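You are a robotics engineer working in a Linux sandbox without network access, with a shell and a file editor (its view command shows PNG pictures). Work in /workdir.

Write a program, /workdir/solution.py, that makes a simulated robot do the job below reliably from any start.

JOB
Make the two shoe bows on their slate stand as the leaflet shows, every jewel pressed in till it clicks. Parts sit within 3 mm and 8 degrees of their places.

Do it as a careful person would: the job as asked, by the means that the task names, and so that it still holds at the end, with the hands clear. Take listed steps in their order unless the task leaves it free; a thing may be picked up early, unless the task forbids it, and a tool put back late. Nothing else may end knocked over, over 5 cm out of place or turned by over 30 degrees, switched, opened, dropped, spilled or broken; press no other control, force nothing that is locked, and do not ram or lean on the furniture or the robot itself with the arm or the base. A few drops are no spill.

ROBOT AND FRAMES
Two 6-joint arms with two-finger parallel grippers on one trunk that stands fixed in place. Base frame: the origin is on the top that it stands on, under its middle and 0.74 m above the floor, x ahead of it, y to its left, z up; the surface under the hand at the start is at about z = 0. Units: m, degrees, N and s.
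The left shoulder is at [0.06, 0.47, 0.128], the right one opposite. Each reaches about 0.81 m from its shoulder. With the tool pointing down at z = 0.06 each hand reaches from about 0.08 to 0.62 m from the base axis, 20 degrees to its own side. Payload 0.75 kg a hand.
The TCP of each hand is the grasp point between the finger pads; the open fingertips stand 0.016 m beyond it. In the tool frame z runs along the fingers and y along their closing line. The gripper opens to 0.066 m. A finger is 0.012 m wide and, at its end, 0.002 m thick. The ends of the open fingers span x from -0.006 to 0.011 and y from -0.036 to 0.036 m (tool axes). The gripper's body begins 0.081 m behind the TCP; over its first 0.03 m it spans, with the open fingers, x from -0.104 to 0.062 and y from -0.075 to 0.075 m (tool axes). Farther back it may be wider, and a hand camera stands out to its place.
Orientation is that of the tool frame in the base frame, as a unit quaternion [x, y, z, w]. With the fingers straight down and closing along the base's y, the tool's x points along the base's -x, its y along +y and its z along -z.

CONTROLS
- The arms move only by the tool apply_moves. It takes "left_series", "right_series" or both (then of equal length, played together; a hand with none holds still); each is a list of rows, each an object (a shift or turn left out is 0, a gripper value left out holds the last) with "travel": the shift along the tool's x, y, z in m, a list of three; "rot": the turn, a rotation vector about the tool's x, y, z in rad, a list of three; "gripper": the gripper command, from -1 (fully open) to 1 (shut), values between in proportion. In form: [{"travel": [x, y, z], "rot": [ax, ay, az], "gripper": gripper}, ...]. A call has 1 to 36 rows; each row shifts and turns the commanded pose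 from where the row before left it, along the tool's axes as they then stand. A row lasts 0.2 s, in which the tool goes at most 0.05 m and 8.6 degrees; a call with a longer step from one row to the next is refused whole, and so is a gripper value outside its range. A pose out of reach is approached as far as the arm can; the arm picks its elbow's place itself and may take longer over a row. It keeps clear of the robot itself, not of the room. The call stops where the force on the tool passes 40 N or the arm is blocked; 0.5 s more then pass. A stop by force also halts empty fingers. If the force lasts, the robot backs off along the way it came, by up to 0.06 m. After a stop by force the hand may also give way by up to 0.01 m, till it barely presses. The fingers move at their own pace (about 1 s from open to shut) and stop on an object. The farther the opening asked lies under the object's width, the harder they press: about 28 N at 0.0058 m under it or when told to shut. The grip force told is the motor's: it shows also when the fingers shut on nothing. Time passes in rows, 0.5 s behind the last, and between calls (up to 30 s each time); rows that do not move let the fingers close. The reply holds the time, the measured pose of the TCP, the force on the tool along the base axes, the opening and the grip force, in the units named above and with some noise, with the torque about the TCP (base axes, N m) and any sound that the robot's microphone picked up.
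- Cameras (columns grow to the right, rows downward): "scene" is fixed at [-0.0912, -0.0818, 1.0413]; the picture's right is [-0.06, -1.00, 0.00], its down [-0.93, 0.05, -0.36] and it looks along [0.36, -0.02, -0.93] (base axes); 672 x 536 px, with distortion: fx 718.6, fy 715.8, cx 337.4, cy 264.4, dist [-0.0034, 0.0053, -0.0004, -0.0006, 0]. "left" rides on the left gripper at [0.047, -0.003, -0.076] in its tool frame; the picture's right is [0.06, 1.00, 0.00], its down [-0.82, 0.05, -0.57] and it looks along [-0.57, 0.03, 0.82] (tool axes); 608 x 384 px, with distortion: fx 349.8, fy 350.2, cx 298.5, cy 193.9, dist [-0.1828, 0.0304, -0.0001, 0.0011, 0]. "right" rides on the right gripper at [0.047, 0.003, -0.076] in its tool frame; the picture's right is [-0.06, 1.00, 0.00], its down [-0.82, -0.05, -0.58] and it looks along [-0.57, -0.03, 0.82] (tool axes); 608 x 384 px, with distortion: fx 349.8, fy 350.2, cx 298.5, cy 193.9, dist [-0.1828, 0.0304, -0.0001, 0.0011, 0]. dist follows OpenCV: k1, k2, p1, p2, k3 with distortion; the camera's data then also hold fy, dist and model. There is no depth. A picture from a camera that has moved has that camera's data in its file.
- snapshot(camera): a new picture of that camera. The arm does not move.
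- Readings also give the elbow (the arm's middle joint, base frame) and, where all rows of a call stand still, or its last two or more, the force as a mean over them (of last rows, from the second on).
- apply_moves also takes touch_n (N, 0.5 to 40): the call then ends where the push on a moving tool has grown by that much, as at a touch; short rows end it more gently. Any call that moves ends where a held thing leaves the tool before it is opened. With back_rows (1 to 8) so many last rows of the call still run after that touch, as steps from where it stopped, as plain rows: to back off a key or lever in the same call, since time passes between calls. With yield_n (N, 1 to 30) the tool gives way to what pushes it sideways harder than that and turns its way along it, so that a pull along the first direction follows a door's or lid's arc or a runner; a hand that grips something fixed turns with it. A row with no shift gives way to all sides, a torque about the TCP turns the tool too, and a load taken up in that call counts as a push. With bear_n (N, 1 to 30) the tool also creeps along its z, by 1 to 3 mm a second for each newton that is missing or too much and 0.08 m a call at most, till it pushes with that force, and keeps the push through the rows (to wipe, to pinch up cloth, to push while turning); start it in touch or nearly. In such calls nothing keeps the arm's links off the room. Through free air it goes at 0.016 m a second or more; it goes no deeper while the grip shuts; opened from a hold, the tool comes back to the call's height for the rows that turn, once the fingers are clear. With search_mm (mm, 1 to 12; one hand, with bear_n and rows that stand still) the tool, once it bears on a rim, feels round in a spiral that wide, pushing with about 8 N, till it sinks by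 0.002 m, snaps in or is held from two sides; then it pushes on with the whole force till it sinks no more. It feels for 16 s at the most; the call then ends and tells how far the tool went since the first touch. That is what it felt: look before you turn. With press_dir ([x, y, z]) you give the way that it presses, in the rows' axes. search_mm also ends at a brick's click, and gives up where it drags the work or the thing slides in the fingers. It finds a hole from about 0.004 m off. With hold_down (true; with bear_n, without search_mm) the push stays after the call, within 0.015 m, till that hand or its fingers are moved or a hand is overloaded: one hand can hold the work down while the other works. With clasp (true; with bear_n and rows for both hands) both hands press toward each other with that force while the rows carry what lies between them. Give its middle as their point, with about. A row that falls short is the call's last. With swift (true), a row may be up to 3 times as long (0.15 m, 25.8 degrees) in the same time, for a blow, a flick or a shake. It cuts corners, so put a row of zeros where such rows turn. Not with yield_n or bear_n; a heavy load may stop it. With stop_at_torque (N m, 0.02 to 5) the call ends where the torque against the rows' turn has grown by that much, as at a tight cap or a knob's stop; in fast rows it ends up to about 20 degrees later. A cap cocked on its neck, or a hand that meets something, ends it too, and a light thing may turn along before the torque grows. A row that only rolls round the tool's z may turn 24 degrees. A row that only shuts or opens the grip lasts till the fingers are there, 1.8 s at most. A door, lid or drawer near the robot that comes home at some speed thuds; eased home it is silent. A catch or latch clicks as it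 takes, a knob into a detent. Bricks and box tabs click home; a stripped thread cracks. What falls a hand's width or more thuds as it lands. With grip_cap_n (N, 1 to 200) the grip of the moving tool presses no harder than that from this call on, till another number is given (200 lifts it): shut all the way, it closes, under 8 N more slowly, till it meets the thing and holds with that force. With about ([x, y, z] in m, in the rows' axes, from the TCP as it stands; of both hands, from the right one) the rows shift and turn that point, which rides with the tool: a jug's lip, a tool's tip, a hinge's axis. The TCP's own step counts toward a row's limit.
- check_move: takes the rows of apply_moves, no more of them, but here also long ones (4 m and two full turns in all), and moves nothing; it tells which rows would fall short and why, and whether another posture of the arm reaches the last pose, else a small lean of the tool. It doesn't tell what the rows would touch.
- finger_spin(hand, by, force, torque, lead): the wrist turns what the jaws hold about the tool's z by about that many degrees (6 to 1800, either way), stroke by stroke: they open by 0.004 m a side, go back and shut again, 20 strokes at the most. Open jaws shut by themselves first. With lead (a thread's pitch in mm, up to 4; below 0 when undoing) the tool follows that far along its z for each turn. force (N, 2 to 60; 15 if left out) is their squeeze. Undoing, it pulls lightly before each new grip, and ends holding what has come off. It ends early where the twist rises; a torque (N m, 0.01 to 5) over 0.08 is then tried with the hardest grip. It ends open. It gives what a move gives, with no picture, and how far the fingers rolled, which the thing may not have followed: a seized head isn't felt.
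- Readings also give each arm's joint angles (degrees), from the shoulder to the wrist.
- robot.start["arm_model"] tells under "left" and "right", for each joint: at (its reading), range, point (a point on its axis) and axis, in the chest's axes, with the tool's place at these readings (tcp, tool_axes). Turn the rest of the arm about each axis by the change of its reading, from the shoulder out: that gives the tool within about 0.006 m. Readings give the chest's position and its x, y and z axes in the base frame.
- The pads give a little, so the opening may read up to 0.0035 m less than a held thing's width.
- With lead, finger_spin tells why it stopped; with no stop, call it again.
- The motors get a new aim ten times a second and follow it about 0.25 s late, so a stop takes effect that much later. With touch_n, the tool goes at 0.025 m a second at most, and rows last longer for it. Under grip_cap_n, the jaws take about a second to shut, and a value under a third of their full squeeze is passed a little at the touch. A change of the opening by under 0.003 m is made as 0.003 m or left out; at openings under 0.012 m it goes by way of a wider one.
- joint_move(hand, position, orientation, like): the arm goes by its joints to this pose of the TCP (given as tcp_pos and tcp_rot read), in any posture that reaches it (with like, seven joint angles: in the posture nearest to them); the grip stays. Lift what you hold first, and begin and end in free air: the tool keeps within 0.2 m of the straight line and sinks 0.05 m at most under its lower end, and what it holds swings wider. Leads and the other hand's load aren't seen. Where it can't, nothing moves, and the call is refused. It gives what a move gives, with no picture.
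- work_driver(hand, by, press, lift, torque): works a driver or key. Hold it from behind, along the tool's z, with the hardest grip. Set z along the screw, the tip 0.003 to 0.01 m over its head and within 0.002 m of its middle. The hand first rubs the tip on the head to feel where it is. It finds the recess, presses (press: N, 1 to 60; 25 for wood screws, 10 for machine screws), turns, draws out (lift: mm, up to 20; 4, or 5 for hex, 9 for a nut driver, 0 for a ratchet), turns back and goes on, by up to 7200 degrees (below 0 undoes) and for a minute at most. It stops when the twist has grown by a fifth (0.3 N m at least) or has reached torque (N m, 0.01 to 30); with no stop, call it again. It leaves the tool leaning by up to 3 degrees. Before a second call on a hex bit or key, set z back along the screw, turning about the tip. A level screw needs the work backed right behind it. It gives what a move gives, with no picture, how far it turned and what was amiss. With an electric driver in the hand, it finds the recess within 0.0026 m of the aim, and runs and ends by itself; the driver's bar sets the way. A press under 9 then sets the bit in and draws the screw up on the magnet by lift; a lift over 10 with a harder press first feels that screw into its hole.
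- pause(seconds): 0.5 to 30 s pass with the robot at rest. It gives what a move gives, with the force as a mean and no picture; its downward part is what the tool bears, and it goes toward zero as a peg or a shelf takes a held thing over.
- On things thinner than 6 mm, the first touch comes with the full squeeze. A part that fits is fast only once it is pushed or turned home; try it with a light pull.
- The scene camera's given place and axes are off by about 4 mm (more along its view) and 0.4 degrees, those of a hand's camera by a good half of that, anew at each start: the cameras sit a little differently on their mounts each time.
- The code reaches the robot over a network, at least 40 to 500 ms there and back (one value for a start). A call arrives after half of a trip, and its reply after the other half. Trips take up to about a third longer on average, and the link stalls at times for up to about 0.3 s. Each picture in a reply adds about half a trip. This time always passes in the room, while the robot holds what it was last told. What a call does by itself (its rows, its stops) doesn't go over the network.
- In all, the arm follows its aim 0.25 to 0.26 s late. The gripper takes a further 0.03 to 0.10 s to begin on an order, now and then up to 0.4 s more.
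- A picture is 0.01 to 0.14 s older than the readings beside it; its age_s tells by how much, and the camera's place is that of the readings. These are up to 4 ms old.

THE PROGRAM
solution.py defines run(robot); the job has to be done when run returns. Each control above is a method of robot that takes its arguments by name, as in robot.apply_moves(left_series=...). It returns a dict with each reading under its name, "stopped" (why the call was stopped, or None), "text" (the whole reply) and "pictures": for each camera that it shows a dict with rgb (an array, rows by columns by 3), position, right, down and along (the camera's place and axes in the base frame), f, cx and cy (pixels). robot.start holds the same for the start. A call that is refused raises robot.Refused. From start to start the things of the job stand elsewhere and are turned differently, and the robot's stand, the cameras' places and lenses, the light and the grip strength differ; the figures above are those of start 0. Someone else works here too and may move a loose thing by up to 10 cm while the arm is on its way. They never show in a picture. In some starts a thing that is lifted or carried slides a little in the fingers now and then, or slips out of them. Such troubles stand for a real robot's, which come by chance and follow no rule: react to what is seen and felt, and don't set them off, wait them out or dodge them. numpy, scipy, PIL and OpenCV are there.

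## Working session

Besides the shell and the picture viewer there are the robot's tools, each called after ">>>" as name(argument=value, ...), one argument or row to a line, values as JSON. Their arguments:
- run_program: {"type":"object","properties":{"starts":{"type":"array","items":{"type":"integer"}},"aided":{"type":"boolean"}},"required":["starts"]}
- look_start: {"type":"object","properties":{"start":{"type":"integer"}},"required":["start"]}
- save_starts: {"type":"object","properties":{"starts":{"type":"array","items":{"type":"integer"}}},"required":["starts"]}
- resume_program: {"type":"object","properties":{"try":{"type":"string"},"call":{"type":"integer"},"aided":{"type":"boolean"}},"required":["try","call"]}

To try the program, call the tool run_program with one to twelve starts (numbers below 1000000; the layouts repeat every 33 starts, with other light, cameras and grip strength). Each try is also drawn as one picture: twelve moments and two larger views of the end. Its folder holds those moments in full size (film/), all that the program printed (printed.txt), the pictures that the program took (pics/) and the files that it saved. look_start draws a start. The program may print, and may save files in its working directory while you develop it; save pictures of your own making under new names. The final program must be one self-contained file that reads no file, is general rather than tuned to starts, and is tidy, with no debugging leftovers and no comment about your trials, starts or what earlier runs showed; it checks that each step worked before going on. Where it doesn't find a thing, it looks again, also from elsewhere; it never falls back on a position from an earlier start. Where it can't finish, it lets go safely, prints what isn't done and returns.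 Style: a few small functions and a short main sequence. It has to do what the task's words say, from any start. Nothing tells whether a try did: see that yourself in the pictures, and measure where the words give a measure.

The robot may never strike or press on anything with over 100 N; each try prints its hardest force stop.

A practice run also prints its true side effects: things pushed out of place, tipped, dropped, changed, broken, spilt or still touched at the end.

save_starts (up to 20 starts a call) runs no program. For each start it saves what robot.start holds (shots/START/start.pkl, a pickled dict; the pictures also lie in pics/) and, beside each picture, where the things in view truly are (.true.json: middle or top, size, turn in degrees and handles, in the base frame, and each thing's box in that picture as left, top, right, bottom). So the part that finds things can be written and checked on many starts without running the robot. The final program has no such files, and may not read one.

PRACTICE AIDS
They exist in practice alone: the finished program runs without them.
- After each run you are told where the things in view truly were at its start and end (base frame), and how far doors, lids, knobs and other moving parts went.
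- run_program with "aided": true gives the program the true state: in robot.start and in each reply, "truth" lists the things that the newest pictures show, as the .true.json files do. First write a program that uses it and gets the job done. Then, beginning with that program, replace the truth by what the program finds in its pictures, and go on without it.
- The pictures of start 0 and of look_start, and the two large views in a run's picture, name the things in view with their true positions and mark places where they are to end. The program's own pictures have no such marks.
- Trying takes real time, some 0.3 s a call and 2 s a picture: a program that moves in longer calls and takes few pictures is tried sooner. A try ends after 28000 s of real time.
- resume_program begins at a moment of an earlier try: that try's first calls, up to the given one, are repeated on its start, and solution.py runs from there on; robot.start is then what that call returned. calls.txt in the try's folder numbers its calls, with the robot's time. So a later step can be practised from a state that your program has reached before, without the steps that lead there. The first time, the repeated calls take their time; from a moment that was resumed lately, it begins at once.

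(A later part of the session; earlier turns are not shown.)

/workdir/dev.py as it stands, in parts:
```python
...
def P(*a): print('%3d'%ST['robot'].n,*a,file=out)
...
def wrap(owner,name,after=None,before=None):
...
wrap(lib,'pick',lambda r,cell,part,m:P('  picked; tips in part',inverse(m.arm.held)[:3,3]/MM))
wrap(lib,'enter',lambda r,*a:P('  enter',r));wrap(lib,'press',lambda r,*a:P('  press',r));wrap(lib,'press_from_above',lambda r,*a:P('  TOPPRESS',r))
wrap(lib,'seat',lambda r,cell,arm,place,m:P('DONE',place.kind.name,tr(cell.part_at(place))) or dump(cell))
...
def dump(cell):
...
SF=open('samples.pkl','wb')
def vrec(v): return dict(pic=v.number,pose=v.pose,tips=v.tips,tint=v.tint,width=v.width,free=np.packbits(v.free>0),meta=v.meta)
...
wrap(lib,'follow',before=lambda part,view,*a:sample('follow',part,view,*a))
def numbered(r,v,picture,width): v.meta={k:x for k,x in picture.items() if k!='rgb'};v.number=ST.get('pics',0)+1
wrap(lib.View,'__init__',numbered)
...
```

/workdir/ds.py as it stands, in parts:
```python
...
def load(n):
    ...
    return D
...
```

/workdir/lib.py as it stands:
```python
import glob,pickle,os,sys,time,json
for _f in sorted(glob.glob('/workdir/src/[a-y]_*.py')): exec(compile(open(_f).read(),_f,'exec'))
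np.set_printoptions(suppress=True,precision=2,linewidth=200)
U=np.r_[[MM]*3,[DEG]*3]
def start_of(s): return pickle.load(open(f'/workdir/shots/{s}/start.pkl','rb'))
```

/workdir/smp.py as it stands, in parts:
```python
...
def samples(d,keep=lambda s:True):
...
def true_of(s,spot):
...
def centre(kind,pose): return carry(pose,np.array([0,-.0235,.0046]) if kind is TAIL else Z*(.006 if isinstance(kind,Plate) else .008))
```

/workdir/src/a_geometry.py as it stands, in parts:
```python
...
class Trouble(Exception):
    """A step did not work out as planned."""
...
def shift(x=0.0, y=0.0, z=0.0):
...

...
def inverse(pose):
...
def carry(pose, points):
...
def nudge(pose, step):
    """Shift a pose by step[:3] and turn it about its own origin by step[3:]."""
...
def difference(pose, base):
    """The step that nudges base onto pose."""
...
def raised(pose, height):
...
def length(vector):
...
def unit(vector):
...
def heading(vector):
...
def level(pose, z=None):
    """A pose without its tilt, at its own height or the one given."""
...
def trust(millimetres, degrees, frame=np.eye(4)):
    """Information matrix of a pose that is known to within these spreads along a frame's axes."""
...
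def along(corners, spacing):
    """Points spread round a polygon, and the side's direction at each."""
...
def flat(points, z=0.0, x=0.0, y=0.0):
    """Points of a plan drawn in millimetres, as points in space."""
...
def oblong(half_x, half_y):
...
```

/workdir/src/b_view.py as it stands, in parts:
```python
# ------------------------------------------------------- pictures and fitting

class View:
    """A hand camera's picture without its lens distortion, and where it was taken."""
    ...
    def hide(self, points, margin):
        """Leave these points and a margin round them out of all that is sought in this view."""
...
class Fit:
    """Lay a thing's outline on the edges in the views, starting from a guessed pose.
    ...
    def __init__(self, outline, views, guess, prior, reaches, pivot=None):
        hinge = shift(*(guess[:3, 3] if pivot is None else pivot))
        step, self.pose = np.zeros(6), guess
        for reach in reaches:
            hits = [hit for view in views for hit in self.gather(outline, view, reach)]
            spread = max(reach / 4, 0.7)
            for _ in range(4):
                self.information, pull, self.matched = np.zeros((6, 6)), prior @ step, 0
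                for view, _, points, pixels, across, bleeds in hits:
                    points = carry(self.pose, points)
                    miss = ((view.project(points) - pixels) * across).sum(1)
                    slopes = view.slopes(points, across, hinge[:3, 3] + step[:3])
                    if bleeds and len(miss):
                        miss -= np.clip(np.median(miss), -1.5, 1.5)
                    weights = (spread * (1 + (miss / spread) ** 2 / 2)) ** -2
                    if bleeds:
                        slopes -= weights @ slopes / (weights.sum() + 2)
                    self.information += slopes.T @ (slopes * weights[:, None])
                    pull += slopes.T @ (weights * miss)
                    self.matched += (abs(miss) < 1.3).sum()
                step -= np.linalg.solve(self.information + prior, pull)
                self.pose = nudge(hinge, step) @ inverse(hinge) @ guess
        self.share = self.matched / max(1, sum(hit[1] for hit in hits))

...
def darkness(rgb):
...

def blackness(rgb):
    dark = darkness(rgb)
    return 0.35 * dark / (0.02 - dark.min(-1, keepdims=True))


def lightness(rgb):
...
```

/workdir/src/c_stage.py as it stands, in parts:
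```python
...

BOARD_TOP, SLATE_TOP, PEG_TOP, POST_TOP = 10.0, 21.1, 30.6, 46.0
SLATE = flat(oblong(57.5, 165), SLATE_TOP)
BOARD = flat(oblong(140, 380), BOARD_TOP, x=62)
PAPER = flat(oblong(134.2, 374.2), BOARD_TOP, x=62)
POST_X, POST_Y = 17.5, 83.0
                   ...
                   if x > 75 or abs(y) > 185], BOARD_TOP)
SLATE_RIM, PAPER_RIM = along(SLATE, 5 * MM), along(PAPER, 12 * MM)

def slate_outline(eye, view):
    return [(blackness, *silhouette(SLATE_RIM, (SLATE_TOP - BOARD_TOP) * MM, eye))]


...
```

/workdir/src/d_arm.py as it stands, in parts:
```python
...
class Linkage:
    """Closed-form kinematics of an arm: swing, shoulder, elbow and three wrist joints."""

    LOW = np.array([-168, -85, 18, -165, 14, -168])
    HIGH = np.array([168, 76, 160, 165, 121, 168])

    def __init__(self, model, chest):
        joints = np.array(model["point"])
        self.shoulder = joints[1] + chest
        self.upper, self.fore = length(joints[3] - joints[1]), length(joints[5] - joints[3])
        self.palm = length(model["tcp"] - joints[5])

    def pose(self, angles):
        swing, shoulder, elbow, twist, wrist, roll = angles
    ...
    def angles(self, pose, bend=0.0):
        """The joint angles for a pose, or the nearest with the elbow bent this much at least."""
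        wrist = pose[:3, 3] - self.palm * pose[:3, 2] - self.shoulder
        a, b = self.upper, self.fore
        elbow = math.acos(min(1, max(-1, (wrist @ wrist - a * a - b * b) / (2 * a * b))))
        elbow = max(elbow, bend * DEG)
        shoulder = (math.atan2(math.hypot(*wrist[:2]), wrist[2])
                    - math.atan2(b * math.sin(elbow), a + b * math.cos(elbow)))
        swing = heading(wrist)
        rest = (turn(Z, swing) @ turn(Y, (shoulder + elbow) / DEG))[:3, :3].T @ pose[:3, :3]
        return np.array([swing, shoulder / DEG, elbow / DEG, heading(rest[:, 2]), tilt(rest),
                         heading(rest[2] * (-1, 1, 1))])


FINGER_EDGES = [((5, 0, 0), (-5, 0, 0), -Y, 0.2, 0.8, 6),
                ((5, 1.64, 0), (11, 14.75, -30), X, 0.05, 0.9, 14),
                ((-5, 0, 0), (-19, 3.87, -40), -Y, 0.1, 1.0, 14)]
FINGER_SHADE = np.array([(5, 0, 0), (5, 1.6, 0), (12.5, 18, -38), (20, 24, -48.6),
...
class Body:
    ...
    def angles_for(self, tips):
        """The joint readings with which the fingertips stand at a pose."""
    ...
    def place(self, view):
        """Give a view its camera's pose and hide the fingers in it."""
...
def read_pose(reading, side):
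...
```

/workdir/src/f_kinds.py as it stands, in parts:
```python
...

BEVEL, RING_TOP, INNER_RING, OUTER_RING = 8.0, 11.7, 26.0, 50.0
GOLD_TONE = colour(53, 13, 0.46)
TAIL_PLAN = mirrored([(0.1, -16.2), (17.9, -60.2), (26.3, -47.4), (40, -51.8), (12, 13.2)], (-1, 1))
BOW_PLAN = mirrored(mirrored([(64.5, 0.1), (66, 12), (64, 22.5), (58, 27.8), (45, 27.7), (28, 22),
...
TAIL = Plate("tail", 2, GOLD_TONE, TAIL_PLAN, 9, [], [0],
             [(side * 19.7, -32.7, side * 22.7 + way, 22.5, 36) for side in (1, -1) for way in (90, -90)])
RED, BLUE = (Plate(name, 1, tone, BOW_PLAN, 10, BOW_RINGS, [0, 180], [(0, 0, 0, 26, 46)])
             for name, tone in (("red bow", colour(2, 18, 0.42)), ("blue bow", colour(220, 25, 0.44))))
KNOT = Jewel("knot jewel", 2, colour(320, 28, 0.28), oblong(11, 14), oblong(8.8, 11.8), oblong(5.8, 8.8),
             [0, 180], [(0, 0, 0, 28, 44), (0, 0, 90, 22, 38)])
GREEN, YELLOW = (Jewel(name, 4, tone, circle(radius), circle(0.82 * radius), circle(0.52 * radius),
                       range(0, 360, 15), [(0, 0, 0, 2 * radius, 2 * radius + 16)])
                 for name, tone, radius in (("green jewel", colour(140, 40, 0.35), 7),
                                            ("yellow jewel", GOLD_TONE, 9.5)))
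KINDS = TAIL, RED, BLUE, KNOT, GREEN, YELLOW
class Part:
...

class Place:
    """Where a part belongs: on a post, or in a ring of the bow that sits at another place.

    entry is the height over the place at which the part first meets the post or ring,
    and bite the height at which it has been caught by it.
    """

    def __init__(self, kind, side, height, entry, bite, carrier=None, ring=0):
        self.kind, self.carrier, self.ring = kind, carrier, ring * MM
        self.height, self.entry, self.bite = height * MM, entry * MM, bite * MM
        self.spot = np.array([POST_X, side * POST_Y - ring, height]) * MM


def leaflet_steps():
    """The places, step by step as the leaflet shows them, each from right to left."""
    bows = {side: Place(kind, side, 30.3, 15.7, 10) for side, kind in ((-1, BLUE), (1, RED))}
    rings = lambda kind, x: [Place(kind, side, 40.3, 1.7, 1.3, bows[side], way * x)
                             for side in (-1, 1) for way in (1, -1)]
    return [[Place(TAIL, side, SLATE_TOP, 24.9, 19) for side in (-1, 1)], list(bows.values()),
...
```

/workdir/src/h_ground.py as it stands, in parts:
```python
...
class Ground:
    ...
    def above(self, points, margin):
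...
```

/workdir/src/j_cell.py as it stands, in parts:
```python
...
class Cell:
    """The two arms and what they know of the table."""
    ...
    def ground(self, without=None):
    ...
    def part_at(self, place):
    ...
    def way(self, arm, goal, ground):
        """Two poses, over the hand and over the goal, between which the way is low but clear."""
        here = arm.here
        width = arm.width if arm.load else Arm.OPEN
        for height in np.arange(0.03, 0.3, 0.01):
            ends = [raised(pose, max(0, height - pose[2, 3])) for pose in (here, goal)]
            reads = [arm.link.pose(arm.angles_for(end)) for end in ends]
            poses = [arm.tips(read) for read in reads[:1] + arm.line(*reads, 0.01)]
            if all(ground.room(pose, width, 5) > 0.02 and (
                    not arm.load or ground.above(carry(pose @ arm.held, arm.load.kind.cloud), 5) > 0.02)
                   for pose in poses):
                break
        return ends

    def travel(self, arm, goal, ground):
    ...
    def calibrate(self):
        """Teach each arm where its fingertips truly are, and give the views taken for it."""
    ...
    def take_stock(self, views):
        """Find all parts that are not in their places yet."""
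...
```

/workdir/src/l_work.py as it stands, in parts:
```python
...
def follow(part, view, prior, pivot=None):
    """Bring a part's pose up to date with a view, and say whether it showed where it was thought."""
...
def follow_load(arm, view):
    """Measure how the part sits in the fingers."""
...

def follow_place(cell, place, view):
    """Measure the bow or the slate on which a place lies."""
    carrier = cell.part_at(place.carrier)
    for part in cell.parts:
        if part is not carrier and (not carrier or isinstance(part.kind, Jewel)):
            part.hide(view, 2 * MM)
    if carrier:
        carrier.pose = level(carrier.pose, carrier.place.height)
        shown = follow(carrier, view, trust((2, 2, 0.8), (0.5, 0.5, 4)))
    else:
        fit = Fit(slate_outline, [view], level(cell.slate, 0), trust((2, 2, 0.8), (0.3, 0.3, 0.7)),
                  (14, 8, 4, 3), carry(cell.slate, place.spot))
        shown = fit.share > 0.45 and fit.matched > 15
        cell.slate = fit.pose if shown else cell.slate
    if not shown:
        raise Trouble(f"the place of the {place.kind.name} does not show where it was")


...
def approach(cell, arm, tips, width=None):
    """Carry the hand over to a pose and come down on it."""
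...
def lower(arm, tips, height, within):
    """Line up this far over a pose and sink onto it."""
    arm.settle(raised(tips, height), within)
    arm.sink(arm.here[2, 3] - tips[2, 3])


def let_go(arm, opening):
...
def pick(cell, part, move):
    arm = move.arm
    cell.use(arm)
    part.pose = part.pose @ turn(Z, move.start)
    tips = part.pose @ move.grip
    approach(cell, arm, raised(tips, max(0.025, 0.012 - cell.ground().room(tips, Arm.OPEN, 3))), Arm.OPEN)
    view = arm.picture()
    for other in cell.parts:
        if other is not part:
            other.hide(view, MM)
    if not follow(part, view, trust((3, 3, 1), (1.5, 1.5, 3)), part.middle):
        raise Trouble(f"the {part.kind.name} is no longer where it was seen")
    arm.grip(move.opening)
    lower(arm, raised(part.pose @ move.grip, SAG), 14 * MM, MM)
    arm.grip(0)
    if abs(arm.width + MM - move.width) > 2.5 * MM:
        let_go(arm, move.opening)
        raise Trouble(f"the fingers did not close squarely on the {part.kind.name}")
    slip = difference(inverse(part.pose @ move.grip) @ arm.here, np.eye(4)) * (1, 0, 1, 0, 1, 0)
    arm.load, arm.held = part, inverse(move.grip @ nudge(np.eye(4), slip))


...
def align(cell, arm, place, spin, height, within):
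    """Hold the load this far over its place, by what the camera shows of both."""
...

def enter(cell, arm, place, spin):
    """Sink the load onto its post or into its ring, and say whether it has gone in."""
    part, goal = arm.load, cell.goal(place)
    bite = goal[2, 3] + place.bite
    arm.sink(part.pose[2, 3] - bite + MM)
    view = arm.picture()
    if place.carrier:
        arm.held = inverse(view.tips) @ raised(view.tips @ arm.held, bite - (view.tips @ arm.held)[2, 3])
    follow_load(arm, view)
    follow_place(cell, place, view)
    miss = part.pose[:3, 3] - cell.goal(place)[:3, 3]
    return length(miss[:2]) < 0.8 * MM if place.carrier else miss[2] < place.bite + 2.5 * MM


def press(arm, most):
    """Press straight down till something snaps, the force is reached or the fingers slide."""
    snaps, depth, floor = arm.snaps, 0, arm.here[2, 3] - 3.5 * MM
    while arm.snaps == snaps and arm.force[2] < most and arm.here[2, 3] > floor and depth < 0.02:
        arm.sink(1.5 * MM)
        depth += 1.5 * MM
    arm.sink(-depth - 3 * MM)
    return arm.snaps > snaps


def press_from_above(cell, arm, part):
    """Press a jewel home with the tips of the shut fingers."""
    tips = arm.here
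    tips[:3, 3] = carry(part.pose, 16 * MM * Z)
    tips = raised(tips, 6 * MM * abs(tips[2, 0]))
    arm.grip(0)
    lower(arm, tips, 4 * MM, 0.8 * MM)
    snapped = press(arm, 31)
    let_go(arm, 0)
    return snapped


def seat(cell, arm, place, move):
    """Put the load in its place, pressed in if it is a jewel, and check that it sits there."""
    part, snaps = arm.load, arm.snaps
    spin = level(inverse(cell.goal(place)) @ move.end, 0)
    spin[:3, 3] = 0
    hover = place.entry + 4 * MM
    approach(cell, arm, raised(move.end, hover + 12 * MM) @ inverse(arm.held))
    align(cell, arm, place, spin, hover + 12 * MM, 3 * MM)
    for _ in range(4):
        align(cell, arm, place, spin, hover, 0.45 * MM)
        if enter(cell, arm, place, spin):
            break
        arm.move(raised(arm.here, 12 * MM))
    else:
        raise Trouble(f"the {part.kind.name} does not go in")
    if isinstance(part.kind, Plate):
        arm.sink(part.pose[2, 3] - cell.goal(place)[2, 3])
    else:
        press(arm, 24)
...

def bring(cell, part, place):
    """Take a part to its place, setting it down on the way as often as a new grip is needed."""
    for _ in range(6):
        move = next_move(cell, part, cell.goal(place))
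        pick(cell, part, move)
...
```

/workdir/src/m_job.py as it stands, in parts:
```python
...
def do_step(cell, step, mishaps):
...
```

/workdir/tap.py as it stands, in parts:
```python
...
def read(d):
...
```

```bash
cd /workdir; cp -r src /tmp/src_bak_015; python3 - <<'E'
import re
def sub(f,a,b):
    s=open(f).read();assert s.count(a)==1,(f,a,s.count(a));open(f,'w').write(s.replace(a,b))
sub('src/d_arm.py','''    LOW = np.array([-168, -85, 18, -165, 14, -168])
    HIGH = np.array([168, 76, 160, 165, 121, 168])
''','''    STOPS = np.array([(-173, -90, 7, -173, 0, -173), (173, 79, 164, 173, 124, 173)])
    LOW, HIGH = np.array([(-168, -85, 18, -165, 14, -168), (168, 76, 160, 165, 121, 168)])
''')
sub('src/d_arm.py','''                         heading(rest[2] * (-1, 1, 1))])
''','''                         heading(rest[2] * (-1, 1, 1))])

    def nearest(self, pose):
        """The pose itself, or what is left of it within the joints' stops."""
        return self.pose(np.clip(self.angles(pose, self.STOPS[0, 2]), *self.STOPS))
''')
sub('src/b_view.py','''def blackness(rgb):
    dark = darkness(rgb)
    return 0.35 * dark / (0.02 - dark.min(-1, keepdims=True))
''','''def blackness(rgb):
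    """Darkness against the light close by, so that an edge in shadow outweighs the shadow's own."""
    dark = darkness(rgb)
    return 0.35 * np.cumsum(np.gradient(dark, axis=1) / (maximum_filter(-dark, (1, 13)) + 0.01), axis=1)
''')
sub('src/c_stage.py','''BOARD_TOP, SLATE_TOP, PEG_TOP, POST_TOP = 10.0, 21.1, 30.6, 46.0
SLATE = flat(oblong(57.5, 165), SLATE_TOP)''','''BOARD_TOP, SLATE_EDGE, SLATE_TOP, PEG_TOP, POST_TOP = 10.0, 21.1, 22.0, 31.0, 46.0
SLATE = flat(oblong(57.5, 165), SLATE_TOP)''')
sub('src/c_stage.py','''SLATE_RIM, PAPER_RIM = along(SLATE, 5 * MM), along(PAPER, 12 * MM)''','''SLATE_RIM, PAPER_RIM = along(flat(SLATE[:, :2] / MM, SLATE_EDGE), 5 * MM), along(PAPER, 12 * MM)''')
sub('src/c_stage.py','(SLATE_TOP - BOARD_TOP) * MM, eye','(SLATE_EDGE - BOARD_TOP) * MM, eye')
s=open('src/f_kinds.py').read()
s=s[:s.index('class Place:')]+'''class Place:
    """Where a part belongs: on a post, or in a ring of the bow that sits at another place."""

    def __init__(self, kind, side, height, carrier=None, ring=0):
        self.kind, self.carrier, self.ring, self.height = kind, carrier, ring * MM, height * MM
        self.spot = np.array([POST_X, side * POST_Y - ring, height]) * MM
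        self.entry = ((RIM_TOP if carrier else POST_TOP) - height) * MM  # where it first meets either


def leaflet_steps():
    """The places, step by step as the leaflet shows them, each from right to left."""
    bows = {side: Place(kind, side, BOW_FOOT) for side, kind in ((-1, BLUE), (1, RED))}
    rings = lambda kind, x: [Place(kind, side, JEWEL_FOOT, bows[side], way * x)
                             for side in (-1, 1) for way in (1, -1)]
    return [[Place(TAIL, side, SLATE_TOP) for side in (-1, 1)], list(bows.values()),
            [Place(KNOT, side, JEWEL_FOOT) for side in (-1, 1)],
            rings(GREEN, INNER_RING), rings(YELLOW, OUTER_RING)]
'''
s=s.replace('''BEVEL, RING_TOP, INNER_RING, OUTER_RING = 8.0, 11.7, 26.0, 50.0
''','''BEVEL, RING_TOP, INNER_RING, OUTER_RING = 8.0, 11.7, 26.0, 50.0
BOW_FOOT, JEWEL_FOOT, RIM_TOP = 31.0, 40.0, 43.0
''')
open('src/f_kinds.py','w').write(s)
sub('src/j_cell.py','''        here = arm.here
        width = arm.width if arm.load else Arm.OPEN
        for height in np.arange(0.03, 0.3, 0.01):
            ends = [raised(pose, max(0, height - pose[2, 3])) for pose in (here, goal)]
            reads = [arm.link.pose(arm.angles_for(end)) for end in ends]
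            poses = [arm.tips(read) for read in reads[:1] + arm.line(*reads, 0.01)]
            if all(ground.room(pose, width, 5) > 0.02 and (
                    not arm.load or ground.above(carry(pose @ arm.held, arm.load.kind.cloud), 5) > 0.02)
                   for pose in poses):
                break
        return ends
''','''        def lack(pose):
            room = ground.room(pose, arm.width if arm.load else Arm.OPEN, 5)
            if arm.load:
                room = min(room, ground.above(carry(pose @ arm.held, arm.load.kind.cloud), 5))
            return np.clip(0.02 - room, 0, 0.05)

        ways = []
        for height in np.arange(0.03, 0.21, 0.01):
            ends = [raised(pose, max(0, height - pose[2, 3])) for pose in (arm.here, goal)]
            reads = [arm.link.nearest(arm.link.pose(arm.angles_for(end))) for end in ends]
            lacks = [lack(arm.tips(read)) for read in reads[:1] + arm.line(*reads, 0.01)]
            if not any(lacks):
                return ends
            ways.append((sum(lacks) + height / 10, ends))
        return min(ways, key=first)[1]
''')
E
cat > src/e_motion.py <<'E'
class Arm(Body):
    """Moves one arm in the slate's frame and takes its pictures."""

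    OPEN = 66 * MM

    def __init__(self, robot, side):
        super().__init__(robot.start, side)
        self.robot, self.side, self.sign = robot, side, 1 if side == "left" else -1
        self.snaps, self.lead = 0, np.zeros(6)
        self.load, self.held = None, np.eye(4)  # the part in the fingers, and its pose between them
        self.note(robot.start)
        self.aim = self.read

    def note(self, reading):
        self.read = read_pose(reading, self.side)
        self.width, self.force = reading[self.side + "_width"], np.array(reading[self.side + "_ft_force"])
        self.snaps += any(sound in str(reading.get("heard")) for sound in ("snap", "click"))

    @property
    def here(self):
        return self.tips(self.read)

    def send(self, aims, width=None):
        """Lead the command through poses given as the robot reads them."""
        for start in range(0, len(aims), 36):
            rows = []
            for aim in aims[start:start + 36]:
                step = difference(inverse(self.aim) @ aim, np.eye(4))
                rows.append({"travel": step[:3].round(4).tolist(), "rot": step[3:].round(3).tolist()})
                if width is not None:
                    rows[-1]["gripper"] = float(np.clip(1 - 2 * width / self.OPEN, -1, 1))
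                self.aim = self.aim @ nudge(np.eye(4), rows[-1]["travel"] + rows[-1]["rot"])
            reading = self.robot.apply_moves(**{self.side + "_series": rows})
            self.note(reading)
            if reading["stopped"]:
                self.aim = self.read
                raise Trouble(f"the {self.side} arm {reading['stopped']}")
            lag = difference(self.aim, self.read)
            if "out of reach" in reading["text"] or length(lag[:3]) > 0.04 or length(lag[3:]) > 8 * DEG:
                self.rejoin()
                raise Trouble(f"the {self.side} arm fell short")

    def rejoin(self):
        """Set the command to a known pose just over the hand."""
        self.aim = self.link.nearest(raised(self.read, 0.01))
        try:
            self.note(self.robot.joint_move(
                hand=self.side, position=self.aim[:3, 3].tolist(),
                orientation=Rotation.from_matrix(self.aim[:3, :3]).as_quat().tolist()))
        except self.robot.Refused:
            self.aim = self.read

    def grip(self, width):
        self.send([self.aim], width)

    def sink(self, depth):
        """Lower the command straight down, or raise it for a depth below zero."""
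        count = math.ceil(abs(depth) / (4 * MM) + 1e-6)
        self.send([raised(self.aim, -depth * (k + 1) / count) for k in range(count)])

    def descend(self, depth):
        """Lower the fingertips by this much, unless they meet something first."""
        goal = self.here[2, 3] - depth
        for _ in range(3):
            self.sink(self.here[2, 3] - goal)
            if self.here[2, 3] < goal + 0.8 * MM or self.force[2] > 9:
                break

    def line(self, start, goal, stride):
        """Poses on a straight way, turning the way round that the wrist allows."""
        goal = self.link.nearest(goal)
        step, ends = difference(goal, start), (self.link.angles(start), self.link.angles(goal))
        wide = abs(ends[1] - ends[0])[3:].max() > 40
        count = max(1, math.ceil(length(step[:3]) / stride), math.ceil(length(step[3:]) / (8 * DEG)))
        for count in range(count, count + 60):
            poses = []
            for part in np.arange(1, count + 1) / count:
                pose = nudge(start, step * part)
                if wide:
                    pose[:3, :3] = self.link.pose(ends[0] + (ends[1] - ends[0]) * part)[:3, :3]
                poses.append(self.link.nearest(pose))
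            steps = np.array([difference(b, a) for a, b in zip([start] + poses, poses)])
            if length(steps[:, 3:]).max() < 8.3 * DEG and length(steps[:, :3]).max() < 0.048:
                return poses
        raise Trouble("the arm has no smooth way there")

    def through(self, postures):
        aims = [self.aim]
        for angles in postures:
            aims += self.line(aims[-1], self.link.pose(angles), 0.04)
        return aims[1:]

    def move(self, *goals, width=None):
        """Take the fingertips through these poses."""
        self.send(self.through(map(self.angles_for, goals)), width)

    def slack(self, angles):
        """Turns of the joints that lift the hand clear of a posture, each beyond its friction."""
        wrists = [self.link.pose(angles + turns) @ shift(z=-self.link.palm)
                  for turns in ((1.3, -2, -3, 0, 0, 0), 0)]
        turns = self.link.angles(shift(*difference(*wrists)[:3]) @ self.link.pose(angles)) - angles
        turns = (turns + 180) % 360 - 180
        return np.where(turns > -0.7, np.maximum(turns, 1.3), np.minimum(turns, -1.3))

    def swoop(self, goal, *before, width=None, gain=1.0):
        """Come down on a pose with every joint turning one known way, so that friction repeats."""
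        angles = self.angles_for(goal)
        slack = self.slack(angles)
        descent = [angles + self.lead + slack * part for part in (1, 1, 0.75, 0.5, 0.25, 0.08, 0, 0)]
        self.send(self.through([self.angles_for(pose) for pose in before] + descent), width)
        lag = self.link.angles(self.aim) - self.link.angles(self.read)
        self.lead = np.clip(self.lead + gain * (lag - self.lead), -6, 6)

    def settle(self, goal, within):
        """Repeat the swoop till the fingertips stand this near to a pose."""
        for tries in range(6):
            miss = difference(goal, self.here)
            if length(miss[:2]) < within * (1 + tries / 4) and abs(miss[2]) < 2 * MM and length(miss[3:]) < DEG:
                break
            self.swoop(goal, raised(self.here, 12 * MM), gain=1 if length(miss[:3]) > 3 * MM else 0.6)

    def picture(self):
        picture = self.robot.snapshot(camera=self.side)["pictures"][self.side]
        view = View(picture, self.width)
        self.read = view.read @ inverse(self.lens)
        return self.place(view)

    def vantage(self, target, distance, yaw, pitch):
        """The pose from which a target shows just beyond the fingertips, so far from them."""
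        pose = hand(*target, yaw, pitch)
        return pose @ shift(*unit(self.mount[:3, 3]) * distance)


E
python3 - <<'E'
s=open('/workdir/src/l_work.py').read()
a=s.index('def follow_place');b=s.index('# ------',a)
s=s[:a]+'''def follow_bow(cell, bow, view):
    """Measure a bow on its post, and take the jewels in its rings along."""
    bow.pose = level(bow.pose, bow.place.height)
    shown = follow(bow, view, trust((2, 2, 0.8), (0.5, 0.5, 4)))
    for part in cell.parts:
        if part.place and part.place.carrier is bow.place:
            part.pose = cell.goal(part.place)
    return shown


def follow_place(cell, place, view):
    """Measure the bow or the slate on which a place lies."""
    carrier = cell.part_at(place.carrier)
    for part in cell.parts:
        if part is not carrier and (not carrier or isinstance(part.kind, Jewel)):
            part.hide(view, 2 * MM)
    if carrier:
        shown = follow_bow(cell, carrier, view)
    else:
        fit = Fit(slate_outline, [view], level(cell.slate, 0), trust((1.5, 1.5, 0.8), (0.3, 0.3, 0.7)),
                  (8, 5, 3), carry(cell.slate, place.spot))
        shown = fit.share > 0.45 or fit.sought < 15
        cell.slate = fit.pose if fit.share > 0.45 else cell.slate
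    if not shown:
        raise Trouble(f"the place of the {place.kind.name} does not show where it was")


'''+s[b:]
s=s.replace('''    arm.sink(arm.here[2, 3] - tips[2, 3])
''','''    arm.descend(arm.here[2, 3] - tips[2, 3])
''')
s=s.replace("max(0.025, 0.012 - cell.ground().room(tips, Arm.OPEN, 3)))","np.clip(0.012 - cell.ground().room(tips, Arm.OPEN, 3), 0.025, 0.05))")
a=s.index('def enter');b=s.index('def bring')
s=s[:a]+'''def press(arm, most):
    """Press straight down till something snaps, the force is reached or the fingers slide."""
    snaps, depth, floor = arm.snaps, 0, arm.here[2, 3] - 4 * MM
    while arm.snaps == snaps and arm.force[2] < most and arm.here[2, 3] > floor and depth < 0.02:
        arm.sink(1.5 * MM)
        depth += 1.5 * MM
    arm.sink(-depth - 3 * MM)
    return arm.snaps > snaps


def thread(cell, arm, place):
    """Lower a tail or bow over its post, and say whether it has gone on."""
    part = arm.load
    arm.descend(part.pose[2, 3] - POST_TOP * MM + 5 * MM)
    view = arm.picture()
    follow_load(arm, view)
    follow_place(cell, place, view)
    height = part.pose[2, 3] - cell.goal(place)[2, 3]
    if height > place.entry - 2.2 * MM:
        return False
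    arm.descend(height)
    return True


def snap_in(cell, arm, place):
    """Lower a jewel into its place and press on it, and say whether it has gone in."""
    part, snaps, foot = arm.load, arm.snaps, cell.goal(place)[2, 3]
    height = lambda: (arm.here @ arm.held)[2, 3] - foot
    arm.descend(height() - MM)
    if arm.snaps > snaps or (height() < 4 * MM and press(arm, 24)):
        return True
    view = arm.picture()
    follow_place(cell, place, view)
    for rest in (MM, place.entry):
        arm.held = inverse(view.tips) @ raised(view.tips @ arm.held, rest - height())
        follow_load(arm, view)
        if rest == MM and length(difference(part.pose, cell.goal(place))[:2]) < 0.8 * MM:
            return True
    return False


def press_from_above(arm, part):
    """Press a jewel home with the tips of the shut fingers."""
    tips = arm.here
    tips[:3, 3] = carry(part.pose, 16 * MM * Z)
    tips = raised(tips, 6 * MM * abs(tips[2, 0]))
    arm.grip(0)
    lower(arm, tips, 4 * MM, 0.8 * MM)
    snapped = press(arm, 31)
    let_go(arm, 0)
    return snapped


def seat(cell, arm, place, move):
    """Put the load in its place, pressed in if it is a jewel, and check that it sits there."""
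    part, snaps, plate = arm.load, arm.snaps, isinstance(place.kind, Plate)
    spin = level(inverse(cell.goal(place)) @ move.end, 0)
    spin[:3, 3] = 0
    hover = place.entry + 4 * MM
    approach(cell, arm, raised(move.end, hover + 12 * MM) @ inverse(arm.held))
    align(cell, arm, place, spin, hover + 12 * MM, 3 * MM)
    for _ in range(4):
        align(cell, arm, place, spin, hover, 0.45 * MM)
        if (thread if plate else snap_in)(cell, arm, place):
            break
        arm.move(raised(arm.here, 12 * MM))
    else:
        raise Trouble(f"the {part.kind.name} does not go in")
    let_go(arm, move.opening)
    arm.grip(Arm.OPEN)
    part.pose = cell.goal(place)
    shown = follow(part, arm.picture(), trust(2, (3, 3, 4)))
    miss = difference(part.pose, cell.goal(place))
    if plate:
        done = shown and length(miss[:3]) < 4 * MM and length(miss[3:5]) < 4 * DEG
    else:
        done = arm.snaps > snaps or (shown and length(miss[:2]) < 2 * MM and press_from_above(arm, part))
    if not done:
        raise Trouble(f"the {part.kind.name} does not sit in its place")
    part.place = place


'''+s[b:]
s=s.replace('''    for _ in range(6):
        move = next_move''','''    cell.slate = np.eye(4)
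    for _ in range(6):
        move = next_move''')
open('/workdir/src/l_work.py','w').write(s)
s=open('/workdir/src/b_view.py').read()
s=s.replace('''        self.share = self.matched / max(1, sum(hit[1] for hit in hits))''','''        self.sought = sum(hit[1] for hit in hits)
        self.share = self.matched / max(1, self.sought)''')
open('/workdir/src/b_view.py','w').write(s)
s=open('/workdir/dev.py').read()
s=s.replace("wrap(lib,'enter',lambda r,*a:P('  enter',r));","wrap(lib,'thread',lambda r,*a:P('  thread',r));wrap(lib,'snap_in',lambda r,*a:P('  snap_in',r));")
s=s.replace("def numbered(","""def psample(cell,place,view):
    pickle.dump(dict(tag='place',n=ST['robot'].n,view=vrec(view),kind=KINDS.index(place.kind),guess=cell.goal(place),slate=cell.slate,spot=place.spot,carrier=bool(place.carrier),parts=[(KINDS.index(p.kind),p.pose) for p in cell.parts],load=cell.active.load.pose if cell.active.load else None,truth=ST['robot'].last,o=ST['o'],caller='place'),SF);SF.flush()
wrap(lib,'follow_place',before=psample)
def numbered(""")
open('/workdir/dev.py','w').write(s)
E
cat > /tmp/x.py <<'E'
import sys;sys.path.insert(0,'/workdir')
from smp import *
import lib
new=lib.blackness
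def old(rgb):
    dark = darkness(rgb);return 0.35 * dark / (0.02 - dark.min(-1, keepdims=True))
for d in('runs/015_start0','runs/015_start1','runs/015_start9'):
  for s in samples(d,lambda s:s['caller']=='follow_load'):
    v=s['v'];Part(s['kind'],s['guess']).hide(v,2*MM);o=[]
    spot=np.array([17.5,83*np.sign(s['guess'][1,3]),22])*MM
    for tone in(old,new):
        lib.blackness=tone
        f=Fit(slate_outline,[v],np.eye(4),trust((1.5,1.5,.8),(.3,.3,.7)),(8,5,3),spot)
        o+=[(carry(f.pose,spot)-spot)/MM,'%.2f/%d'%(f.share,f.matched)]
    t=true_of(s,centre(s['kind'],s['guess']))
    print(d[-2:],s['view']['pic'],*o,((centre(s['kind'],s['guess'])-t['centre'])/MM).round(1) if t else '')
E
python3 /tmp/x.py | awk 'NR%2'
```

```text
(no output)
```

```bash
cd /workdir; sed -i "s/lambda s:s\['caller'\]=='follow_load'/lambda s:s['guess'][2,3]>.03/" /tmp/x.py; python3 /tmp/x.py | awk 'NR%2'
```

```text
t0 22 [0.11 0.02 0.12] 1.00/27 [ 0.19 -0.07 -0.01] 1.00/27 [-0.5 -0.   1.6]
t0 24 [ 0.2  -0.14  0.27] 1.00/25 [ 0.27 -0.1   0.05] 1.00/25 [-0.8 -0.9  2.3]
t0 26 [ 0.18 -0.15  0.19] 1.00/25 [ 0.25 -0.11 -0.02] 1.00/25 [-1.4 -0.6  1.5]
t0 28 [ 0.   -0.16 -0.06] 1.00/26 [ 0.07 -0.13 -0.27] 1.00/26 [-1.2 -1.   2.1]
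t0 30 [ 0.06 -0.25  0.17] 1.00/26 [ 0.12 -0.19 -0.04] 1.00/26 [-1.1 -0.7  2. ]
t0 32 [ 0.05 -0.05  0.27] 1.00/25 [ 0.12 -0.02  0.06] 1.00/25 [-0.9 -0.3  2.2]
t0 34 [ 0.21 -0.2   0.13] 1.00/27 [ 0.28 -0.13 -0.09] 1.00/27 [-1.  -0.7  1.4]
t0 36 [0.26 0.03 0.06] 1.00/25 [ 0.34  0.07 -0.15] 1.00/25 [-0.9 -0.8  1.8]
t0 38 [-0.05 -0.08  0.23] 1.00/26 [ 0.03 -0.05  0.01] 1.00/26 [-1.6 -0.5  1.6]
t0 59 [-0.13  1.35 -0.03] 0.92/35 [-0.06  1.39 -0.2 ] 0.97/37 [-0.7  1.5  1.4]
t0 61 [-0.08 -0.86  0.09] 0.77/27 [-0.01  1.15 -0.04] 0.97/35 [-1.   0.4  1.3]
t0 63 [-0.   -2.23  0.16] 0.79/31 [ 0.01  1.13 -0.11] 0.84/32 [-0.2  1.6  0.9]
t0 65 [ 0.16 -0.86  0.09] 0.64/29 [ 0.22 -0.5  -0.1 ] 0.73/33 [-0.4  1.1 -2.5]
t1 22 [0.03 0.48 0.26] 1.00/28 [0.02 0.47 0.13] 1.00/28 
t1 24 [0.03 0.22 0.15] 1.00/38 [ 0.03  0.23 -0.04] 1.00/38 [-0.4 -0.2  1.7]
t1 26 [-0.    0.38  0.09] 1.00/39 [ 0.    0.38 -0.09] 1.00/39 [-0.6  0.5  1.5]
t1 48 [-0.53 -0.14  0.12] 1.00/25 [-0.47 -0.05  0.09] 1.00/25 [-1.   0.7  0.5]
t1 50 [-0.38 -0.21  0.11] 1.00/24 [-0.32 -0.13  0.09] 1.00/24 [-0.4  0.2  1.5]
t1 52 [-0.57 -0.27  0.18] 0.96/27 [-0.49 -0.21  0.15] 0.93/26 [-0.3 -0.   1.7]
t1 74 [-0.71 -0.08  0.03] 1.00/26 [-0.63 -0.08 -0.14] 1.00/26 [-0.7  0.2  1.5]
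t1 76 [-0.53 -0.41 -0.04] 0.97/28 [-0.46 -0.43 -0.21] 1.00/29 [-0.3 -0.4  1.4]
t1 78 [-0.6  -0.4  -0.03] 0.96/24 [-0.53 -0.39 -0.19] 1.00/25 [-0.5 -0.3  1.2]
t1 80 [-0.77 -0.59 -0.07] 1.00/27 [-0.71 -0.59 -0.24] 1.00/27 [-0.6 -0.5  1.3]
t1 84 [-2.63 -2.07  0.34] 0.95/42 [-2.54 -2.03  0.16] 0.98/43 [0.2 0.8 4.6]
t1 86 [-1.39 -2.16  0.19] 1.00/37 [-1.31 -2.07  0.18] 1.00/38 [-0.8 -0.3  1.4]
t9 22 [ 0.34  0.4  -0.01] 1.00/18 [ 0.36  0.35 -0.08] 1.00/18 
t9 24 [ 0.47  0.12 -0.06] 1.00/14 [ 0.49  0.07 -0.12] 1.00/14 [ 0.4 -0.1  1.1]
t9 70 [ 0.07  0.11 -0.1 ] 1.00/25 [ 0.13  0.11 -0.27] 1.00/25 [-0.9  0.3  1.1]
```

```bash
cd /workdir; cat > solution.py <<'E'
import sys; sys.path.insert(0,'/workdir')
from dev import *
@harness
def run(robot):
    cell=Cell(robot);cell.take_stock(cell.calibrate());mishaps=[0]*9
    a=cell.active;g=raised(a.here,.03)
    for k in range(2):
        a.swoop(g);P('lag',difference(a.aim,a.read)/U)
    a.rejoin();P('rejoined lag',difference(a.aim,a.read)/U)
    for k in range(2):
        a.swoop(g);P('lag',difference(a.aim,a.read)/U)
    for step in leaflet_steps(): lib.do_step(cell,step,mishaps)
    cell.rest(cell.active)
E
```

```text
(no output)
```

>>> run_program(
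  starts=[0,1,9,5],
  aided=true,
)

```text
start 0: the program ran to its end; ended at 813 s after 493 calls; force stops 0; side effects: bow green3 is still touched; picture: runs/017_start0/film.png
truly, at the start (base frame, m): ribbon tail middle [0.241, 0.161, 0.015], turned -121.0 degrees; glitter bow middle [0.4, -0.453, 0.016], turned -102.0 degrees; ribbon tail middle [0.275, -0.339, 0.015], turned -32.0 degrees; glitter bow middle [0.43, 0.199, 0.016], turned 38.0 degrees; knot jewel middle [0.468, 0.086, 0.018], turned -174.0 degrees; knot jewel middle [0.416, -0.211, 0.018], turned -54.0 degrees; round jewel middle [0.367, 0.089, 0.018], turned 134.0 degrees; round jewel middle [0.429, 0.114, 0.018], turned 77.0 degrees; round jewel middle [0.37, -0.11, 0.018], turned 67.0 degrees; round jewel middle [0.461, -0.204, 0.018], turned -104.0 degrees; round jewel middle [0.427, 0.044, 0.018], turned 133.0 degrees; round jewel middle [0.396, -0.011, 0.018], turned -54.0 degrees; round jewel middle [0.467, 0.036, 0.018], turned 44.0 degrees; round jewel middle [0.39, 0.036, 0.018], turned 90.0 degrees; slate bow stand middle [0.283, -0.08, 0.028], turned -90.0 degrees; bow project board middle [0.345, -0.08, 0.005], turned -90.0 degrees
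truly, at the end (base frame, m): ribbon tail middle [0.278, 0.004, 0.027], turned -90.0 degrees; glitter bow middle [0.302, 0.004, 0.037], turned -90.0 degrees; ribbon tail middle [0.279, -0.162, 0.027], turned -90.0 degrees; glitter bow middle [0.302, -0.162, 0.037], turned 88.0 degrees; knot jewel middle [0.302, 0.004, 0.048], turned 90.0 degrees; knot jewel middle [0.302, -0.162, 0.048], turned -90.0 degrees; round jewel middle [0.367, 0.089, 0.018], turned 134.0 degrees; round jewel middle [0.429, 0.114, 0.018], turned 77.0 degrees; round jewel middle [0.307, -0.13, 0.051], turned 117.0 degrees; round jewel middle [0.302, -0.188, 0.048], turned -149.0 degrees; round jewel middle [0.427, 0.044, 0.018], turned 134.0 degrees; round jewel middle [0.467, 0.036, 0.018], turned 44.0 degrees; round jewel middle [0.39, 0.036, 0.018], turned 90.0 degrees; slate bow stand middle [0.284, -0.079, 0.028], turned -90.0 degrees; bow project board middle [0.345, -0.08, 0.005], turned -90.0 degrees; bow leaflet middle [0.61, -0.08, 0.133], turned -90.0 degrees

start 1: the program ran to its end; ended at 656 s after 331 calls; force stops 0; side effects: none; picture: runs/017_start1/film.png
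truly, at the start (base frame, m): ribbon tail middle [0.186, 0.272, 0.011], turned 87.0 degrees; glitter bow middle [0.393, -0.338, 0.016], turned -105.0 degrees; ribbon tail middle [0.264, -0.34, 0.015], turned 89.0 degrees; glitter bow middle [0.438, 0.29, 0.016], turned -101.0 degrees; knot jewel middle [0.42, 0.12, 0.018], turned -90.0 degrees; knot jewel middle [0.472, 0.048, 0.018], turned 96.0 degrees; round jewel middle [0.395, 0.17, 0.018], turned 130.0 degrees; round jewel middle [0.421, -0.133, 0.018], turned -154.0 degrees; round jewel middle [0.376, -0.229, 0.018], turned 57.0 degrees; round jewel middle [0.478, -0.061, 0.018], turned 57.0 degrees; round jewel middle [0.482, 0.106, 0.018], turned 37.0 degrees; round jewel middle [0.392, -0.039, 0.018], turned 32.0 degrees; round jewel middle [0.43, 0.167, 0.018], turned -90.0 degrees; round jewel middle [0.38, 0.092, 0.018], turned 48.0 degrees; slate bow stand middle [0.283, -0.03, 0.028], turned -90.0 degrees; bow project board middle [0.345, -0.03, 0.005], turned -90.0 degrees
truly, at the end (base frame, m): ribbon tail middle [0.277, 0.053, 0.027], turned -90.0 degrees; glitter bow middle [0.302, 0.054, 0.037], turned -90.0 degrees; ribbon tail middle [0.278, -0.112, 0.027], turned -90.0 degrees; glitter bow middle [0.44, 0.289, 0.016], turned -101.0 degrees; knot jewel middle [0.42, 0.12, 0.018], turned -90.0 degrees; knot jewel middle [0.472, 0.048, 0.018], turned 96.0 degrees; round jewel middle [0.395, 0.17, 0.018], turned 130.0 degrees; round jewel middle [0.421, -0.133, 0.018], turned -154.0 degrees; round jewel middle [0.376, -0.229, 0.018], turned 57.0 degrees; round jewel middle [0.478, -0.061, 0.018], turned 57.0 degrees; round jewel middle [0.482, 0.106, 0.018], turned 37.0 degrees; round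 jewel middle [0.392, -0.039, 0.018], turned 32.0 degrees; round jewel middle [0.43, 0.167, 0.018], turned -90.0 degrees; round jewel middle [0.38, 0.092, 0.018], turned 48.0 degrees; napkin middle [0.341, 0.561, 0.016], its own corners [[0.477, 0.559, 0.001], [0.377, 0.519, 0.002], [0.251, 0.622, 0.001], [0.357, 0.683, 0.001]], 31% lying open; blue t-shirt middle [0.379, -0.645, 0.036], its own corners (two of the hem, then the upper outer ends) [[0.375, -0.566, 0.005], [0.383, -0.638, 0.005], [0.281, -0.694, 0.005], [0.456, -0.59, 0.005]], the middle of its top edge [0.356, -0.729, 0.009], 20% lying open

start 9: the program ran to its end; ended at 1033 s after 683 calls; force stops 0; side effects: none; picture: runs/017_start9/film.png
truly, at the start (base frame, m): ribbon tail middle [0.238, 0.369, 0.015], turned -2.0 degrees; glitter bow middle [0.411, -0.283, 0.016], turned -54.0 degrees; ribbon tail middle [0.208, -0.319, 0.015], turned -97.0 degrees; glitter bow middle [0.462, 0.377, 0.016], turned 49.0 degrees; knot jewel middle [0.407, 0.118, 0.018], turned 13.0 degrees; knot jewel middle [0.444, -0.133, 0.018], turned -36.0 degrees; round jewel middle [0.364, 0.188, 0.018], turned -59.0 degrees; round jewel middle [0.375, -0.139, 0.018], turned 85.0 degrees; round jewel middle [0.447, -0.083, 0.018], turned 128.0 degrees; round jewel middle [0.438, 0.21, 0.018], turned 115.0 degrees; round jewel middle [0.392, 0.019, 0.018], turned -98.0 degrees; round jewel middle [0.456, 0.081, 0.018], turned -54.0 degrees; round jewel middle [0.381, -0.086, 0.018], turned 123.0 degrees; slate bow stand middle [0.283, 0.02, 0.028], turned -90.0 degrees; bow project board middle [0.345, 0.02, 0.005], turned -90.0 degrees; napkin middle [0.341, 0.611, 0.016], its own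 corners [[0.477, 0.609, 0.001], [0.377, 0.569, 0.002], [0.251, 0.672, 0.001], [0.357, 0.733, 0.001]], 31% lying open
truly, at the end (base frame, m): ribbon tail middle [0.277, 0.102, 0.027], turned -91.0 degrees; glitter bow middle [0.301, 0.102, 0.037], turned 96.0 degrees; ribbon tail middle [0.277, -0.064, 0.027], turned -90.0 degrees; glitter bow middle [0.3, -0.065, 0.037], turned -90.0 degrees; knot jewel middle [0.301, 0.102, 0.048], turned 90.0 degrees; knot jewel middle [0.3, -0.064, 0.048], turned -90.0 degrees; round jewel middle [0.298, 0.127, 0.048], turned -142.0 degrees; round jewel middle [0.3, -0.091, 0.048], turned -122.0 degrees; round jewel middle [0.3, -0.039, 0.048], turned 172.0 degrees; round jewel middle [0.303, 0.076, 0.048], turned 179.0 degrees; round jewel middle [0.3, -0.015, 0.048], turned 148.0 degrees; round jewel middle [0.306, 0.052, 0.048], turned -110.0 degrees; round jewel middle [0.296, 0.151, 0.048], turned 41.0 degrees; round jewel middle [0.3, -0.115, 0.048], turned -176.0 degrees; blue t-shirt middle [0.379, -0.595, 0.036], its own corners (two of the hem, then the upper outer ends) [[0.375, -0.516, 0.005], [0.383, -0.588, 0.005], [0.281, -0.644, 0.005], [0.456, -0.54, 0.005]], the middle of its top edge [0.356, -0.679, 0.009], 20% lying open; laundry tub middle [0.37, -0.592, 0.045], turned 0.0 degrees

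start 5: the program ran to its end; ended at 940 s after 567 calls; force stops 0; side effects: bow green4 is still touched; picture: runs/017_start5/film.png
truly, at the start (base frame, m): ribbon tail middle [0.196, 0.139, 0.013], turned -28.0 degrees; glitter bow middle [0.434, -0.463, 0.016], turned -123.0 degrees; ribbon tail middle [0.234, -0.472, 0.015], turned 24.0 degrees; glitter bow middle [0.457, 0.146, 0.016], turned -128.0 degrees; knot jewel middle [0.438, -0.21, 0.018], turned 155.0 degrees; knot jewel middle [0.443, -0.277, 0.018], turned 54.0 degrees; round jewel middle [0.364, -0.059, 0.018], turned -40.0 degrees; round jewel middle [0.48, -0.047, 0.018], turned -148.0 degrees; round jewel middle [0.352, -0.382, 0.018], turned 64.0 degrees; round jewel middle [0.42, -0.037, 0.018], turned -105.0 degrees; round jewel middle [0.461, -0.325, 0.018], turned 66.0 degrees; round jewel middle [0.395, -0.226, 0.018], turned -117.0 degrees; round jewel middle [0.401, 0.02, 0.018], turned -142.0 degrees; round jewel middle [0.39, -0.267, 0.018], turned 90.0 degrees; slate bow stand middle [0.283, -0.18, 0.028], turned -90.0 degrees; bow project board middle [0.345, -0.18, 0.005], turned -90.0 degrees
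truly, at the end (base frame, m): ribbon tail middle [0.278, -0.097, 0.027], turned -90.0 degrees; glitter bow middle [0.302, -0.097, 0.037], turned -90.0 degrees; ribbon tail middle [0.279, -0.262, 0.027], turned -90.0 degrees; glitter bow middle [0.302, -0.262, 0.037], turned 88.0 degrees; knot jewel middle [0.302, -0.097, 0.048], turned -90.0 degrees; knot jewel middle [0.302, -0.263, 0.048], turned 90.0 degrees; round jewel middle [0.301, -0.288, 0.048], turned -101.0 degrees; round jewel middle [0.125, 0.006, 0.008], turned 14.0 degrees; round jewel middle [0.302, -0.071, 0.048], turned 127.0 degrees; round jewel middle [0.305, -0.238, 0.051], turned -77.0 degrees; round jewel middle [0.462, -0.325, 0.018], turned 66.0 degrees; round jewel middle [0.395, -0.226, 0.018], turned -117.0 degrees; round jewel middle [0.401, 0.02, 0.018], turned -142.0 degrees; round jewel middle [0.39, -0.267, 0.018], turned 90.0 degrees; slate bow stand middle [0.284, -0.18, 0.028], turned -90.0 degrees; bow project board middle [0.345, -0.18, 0.005], turned -90.0 degrees
```

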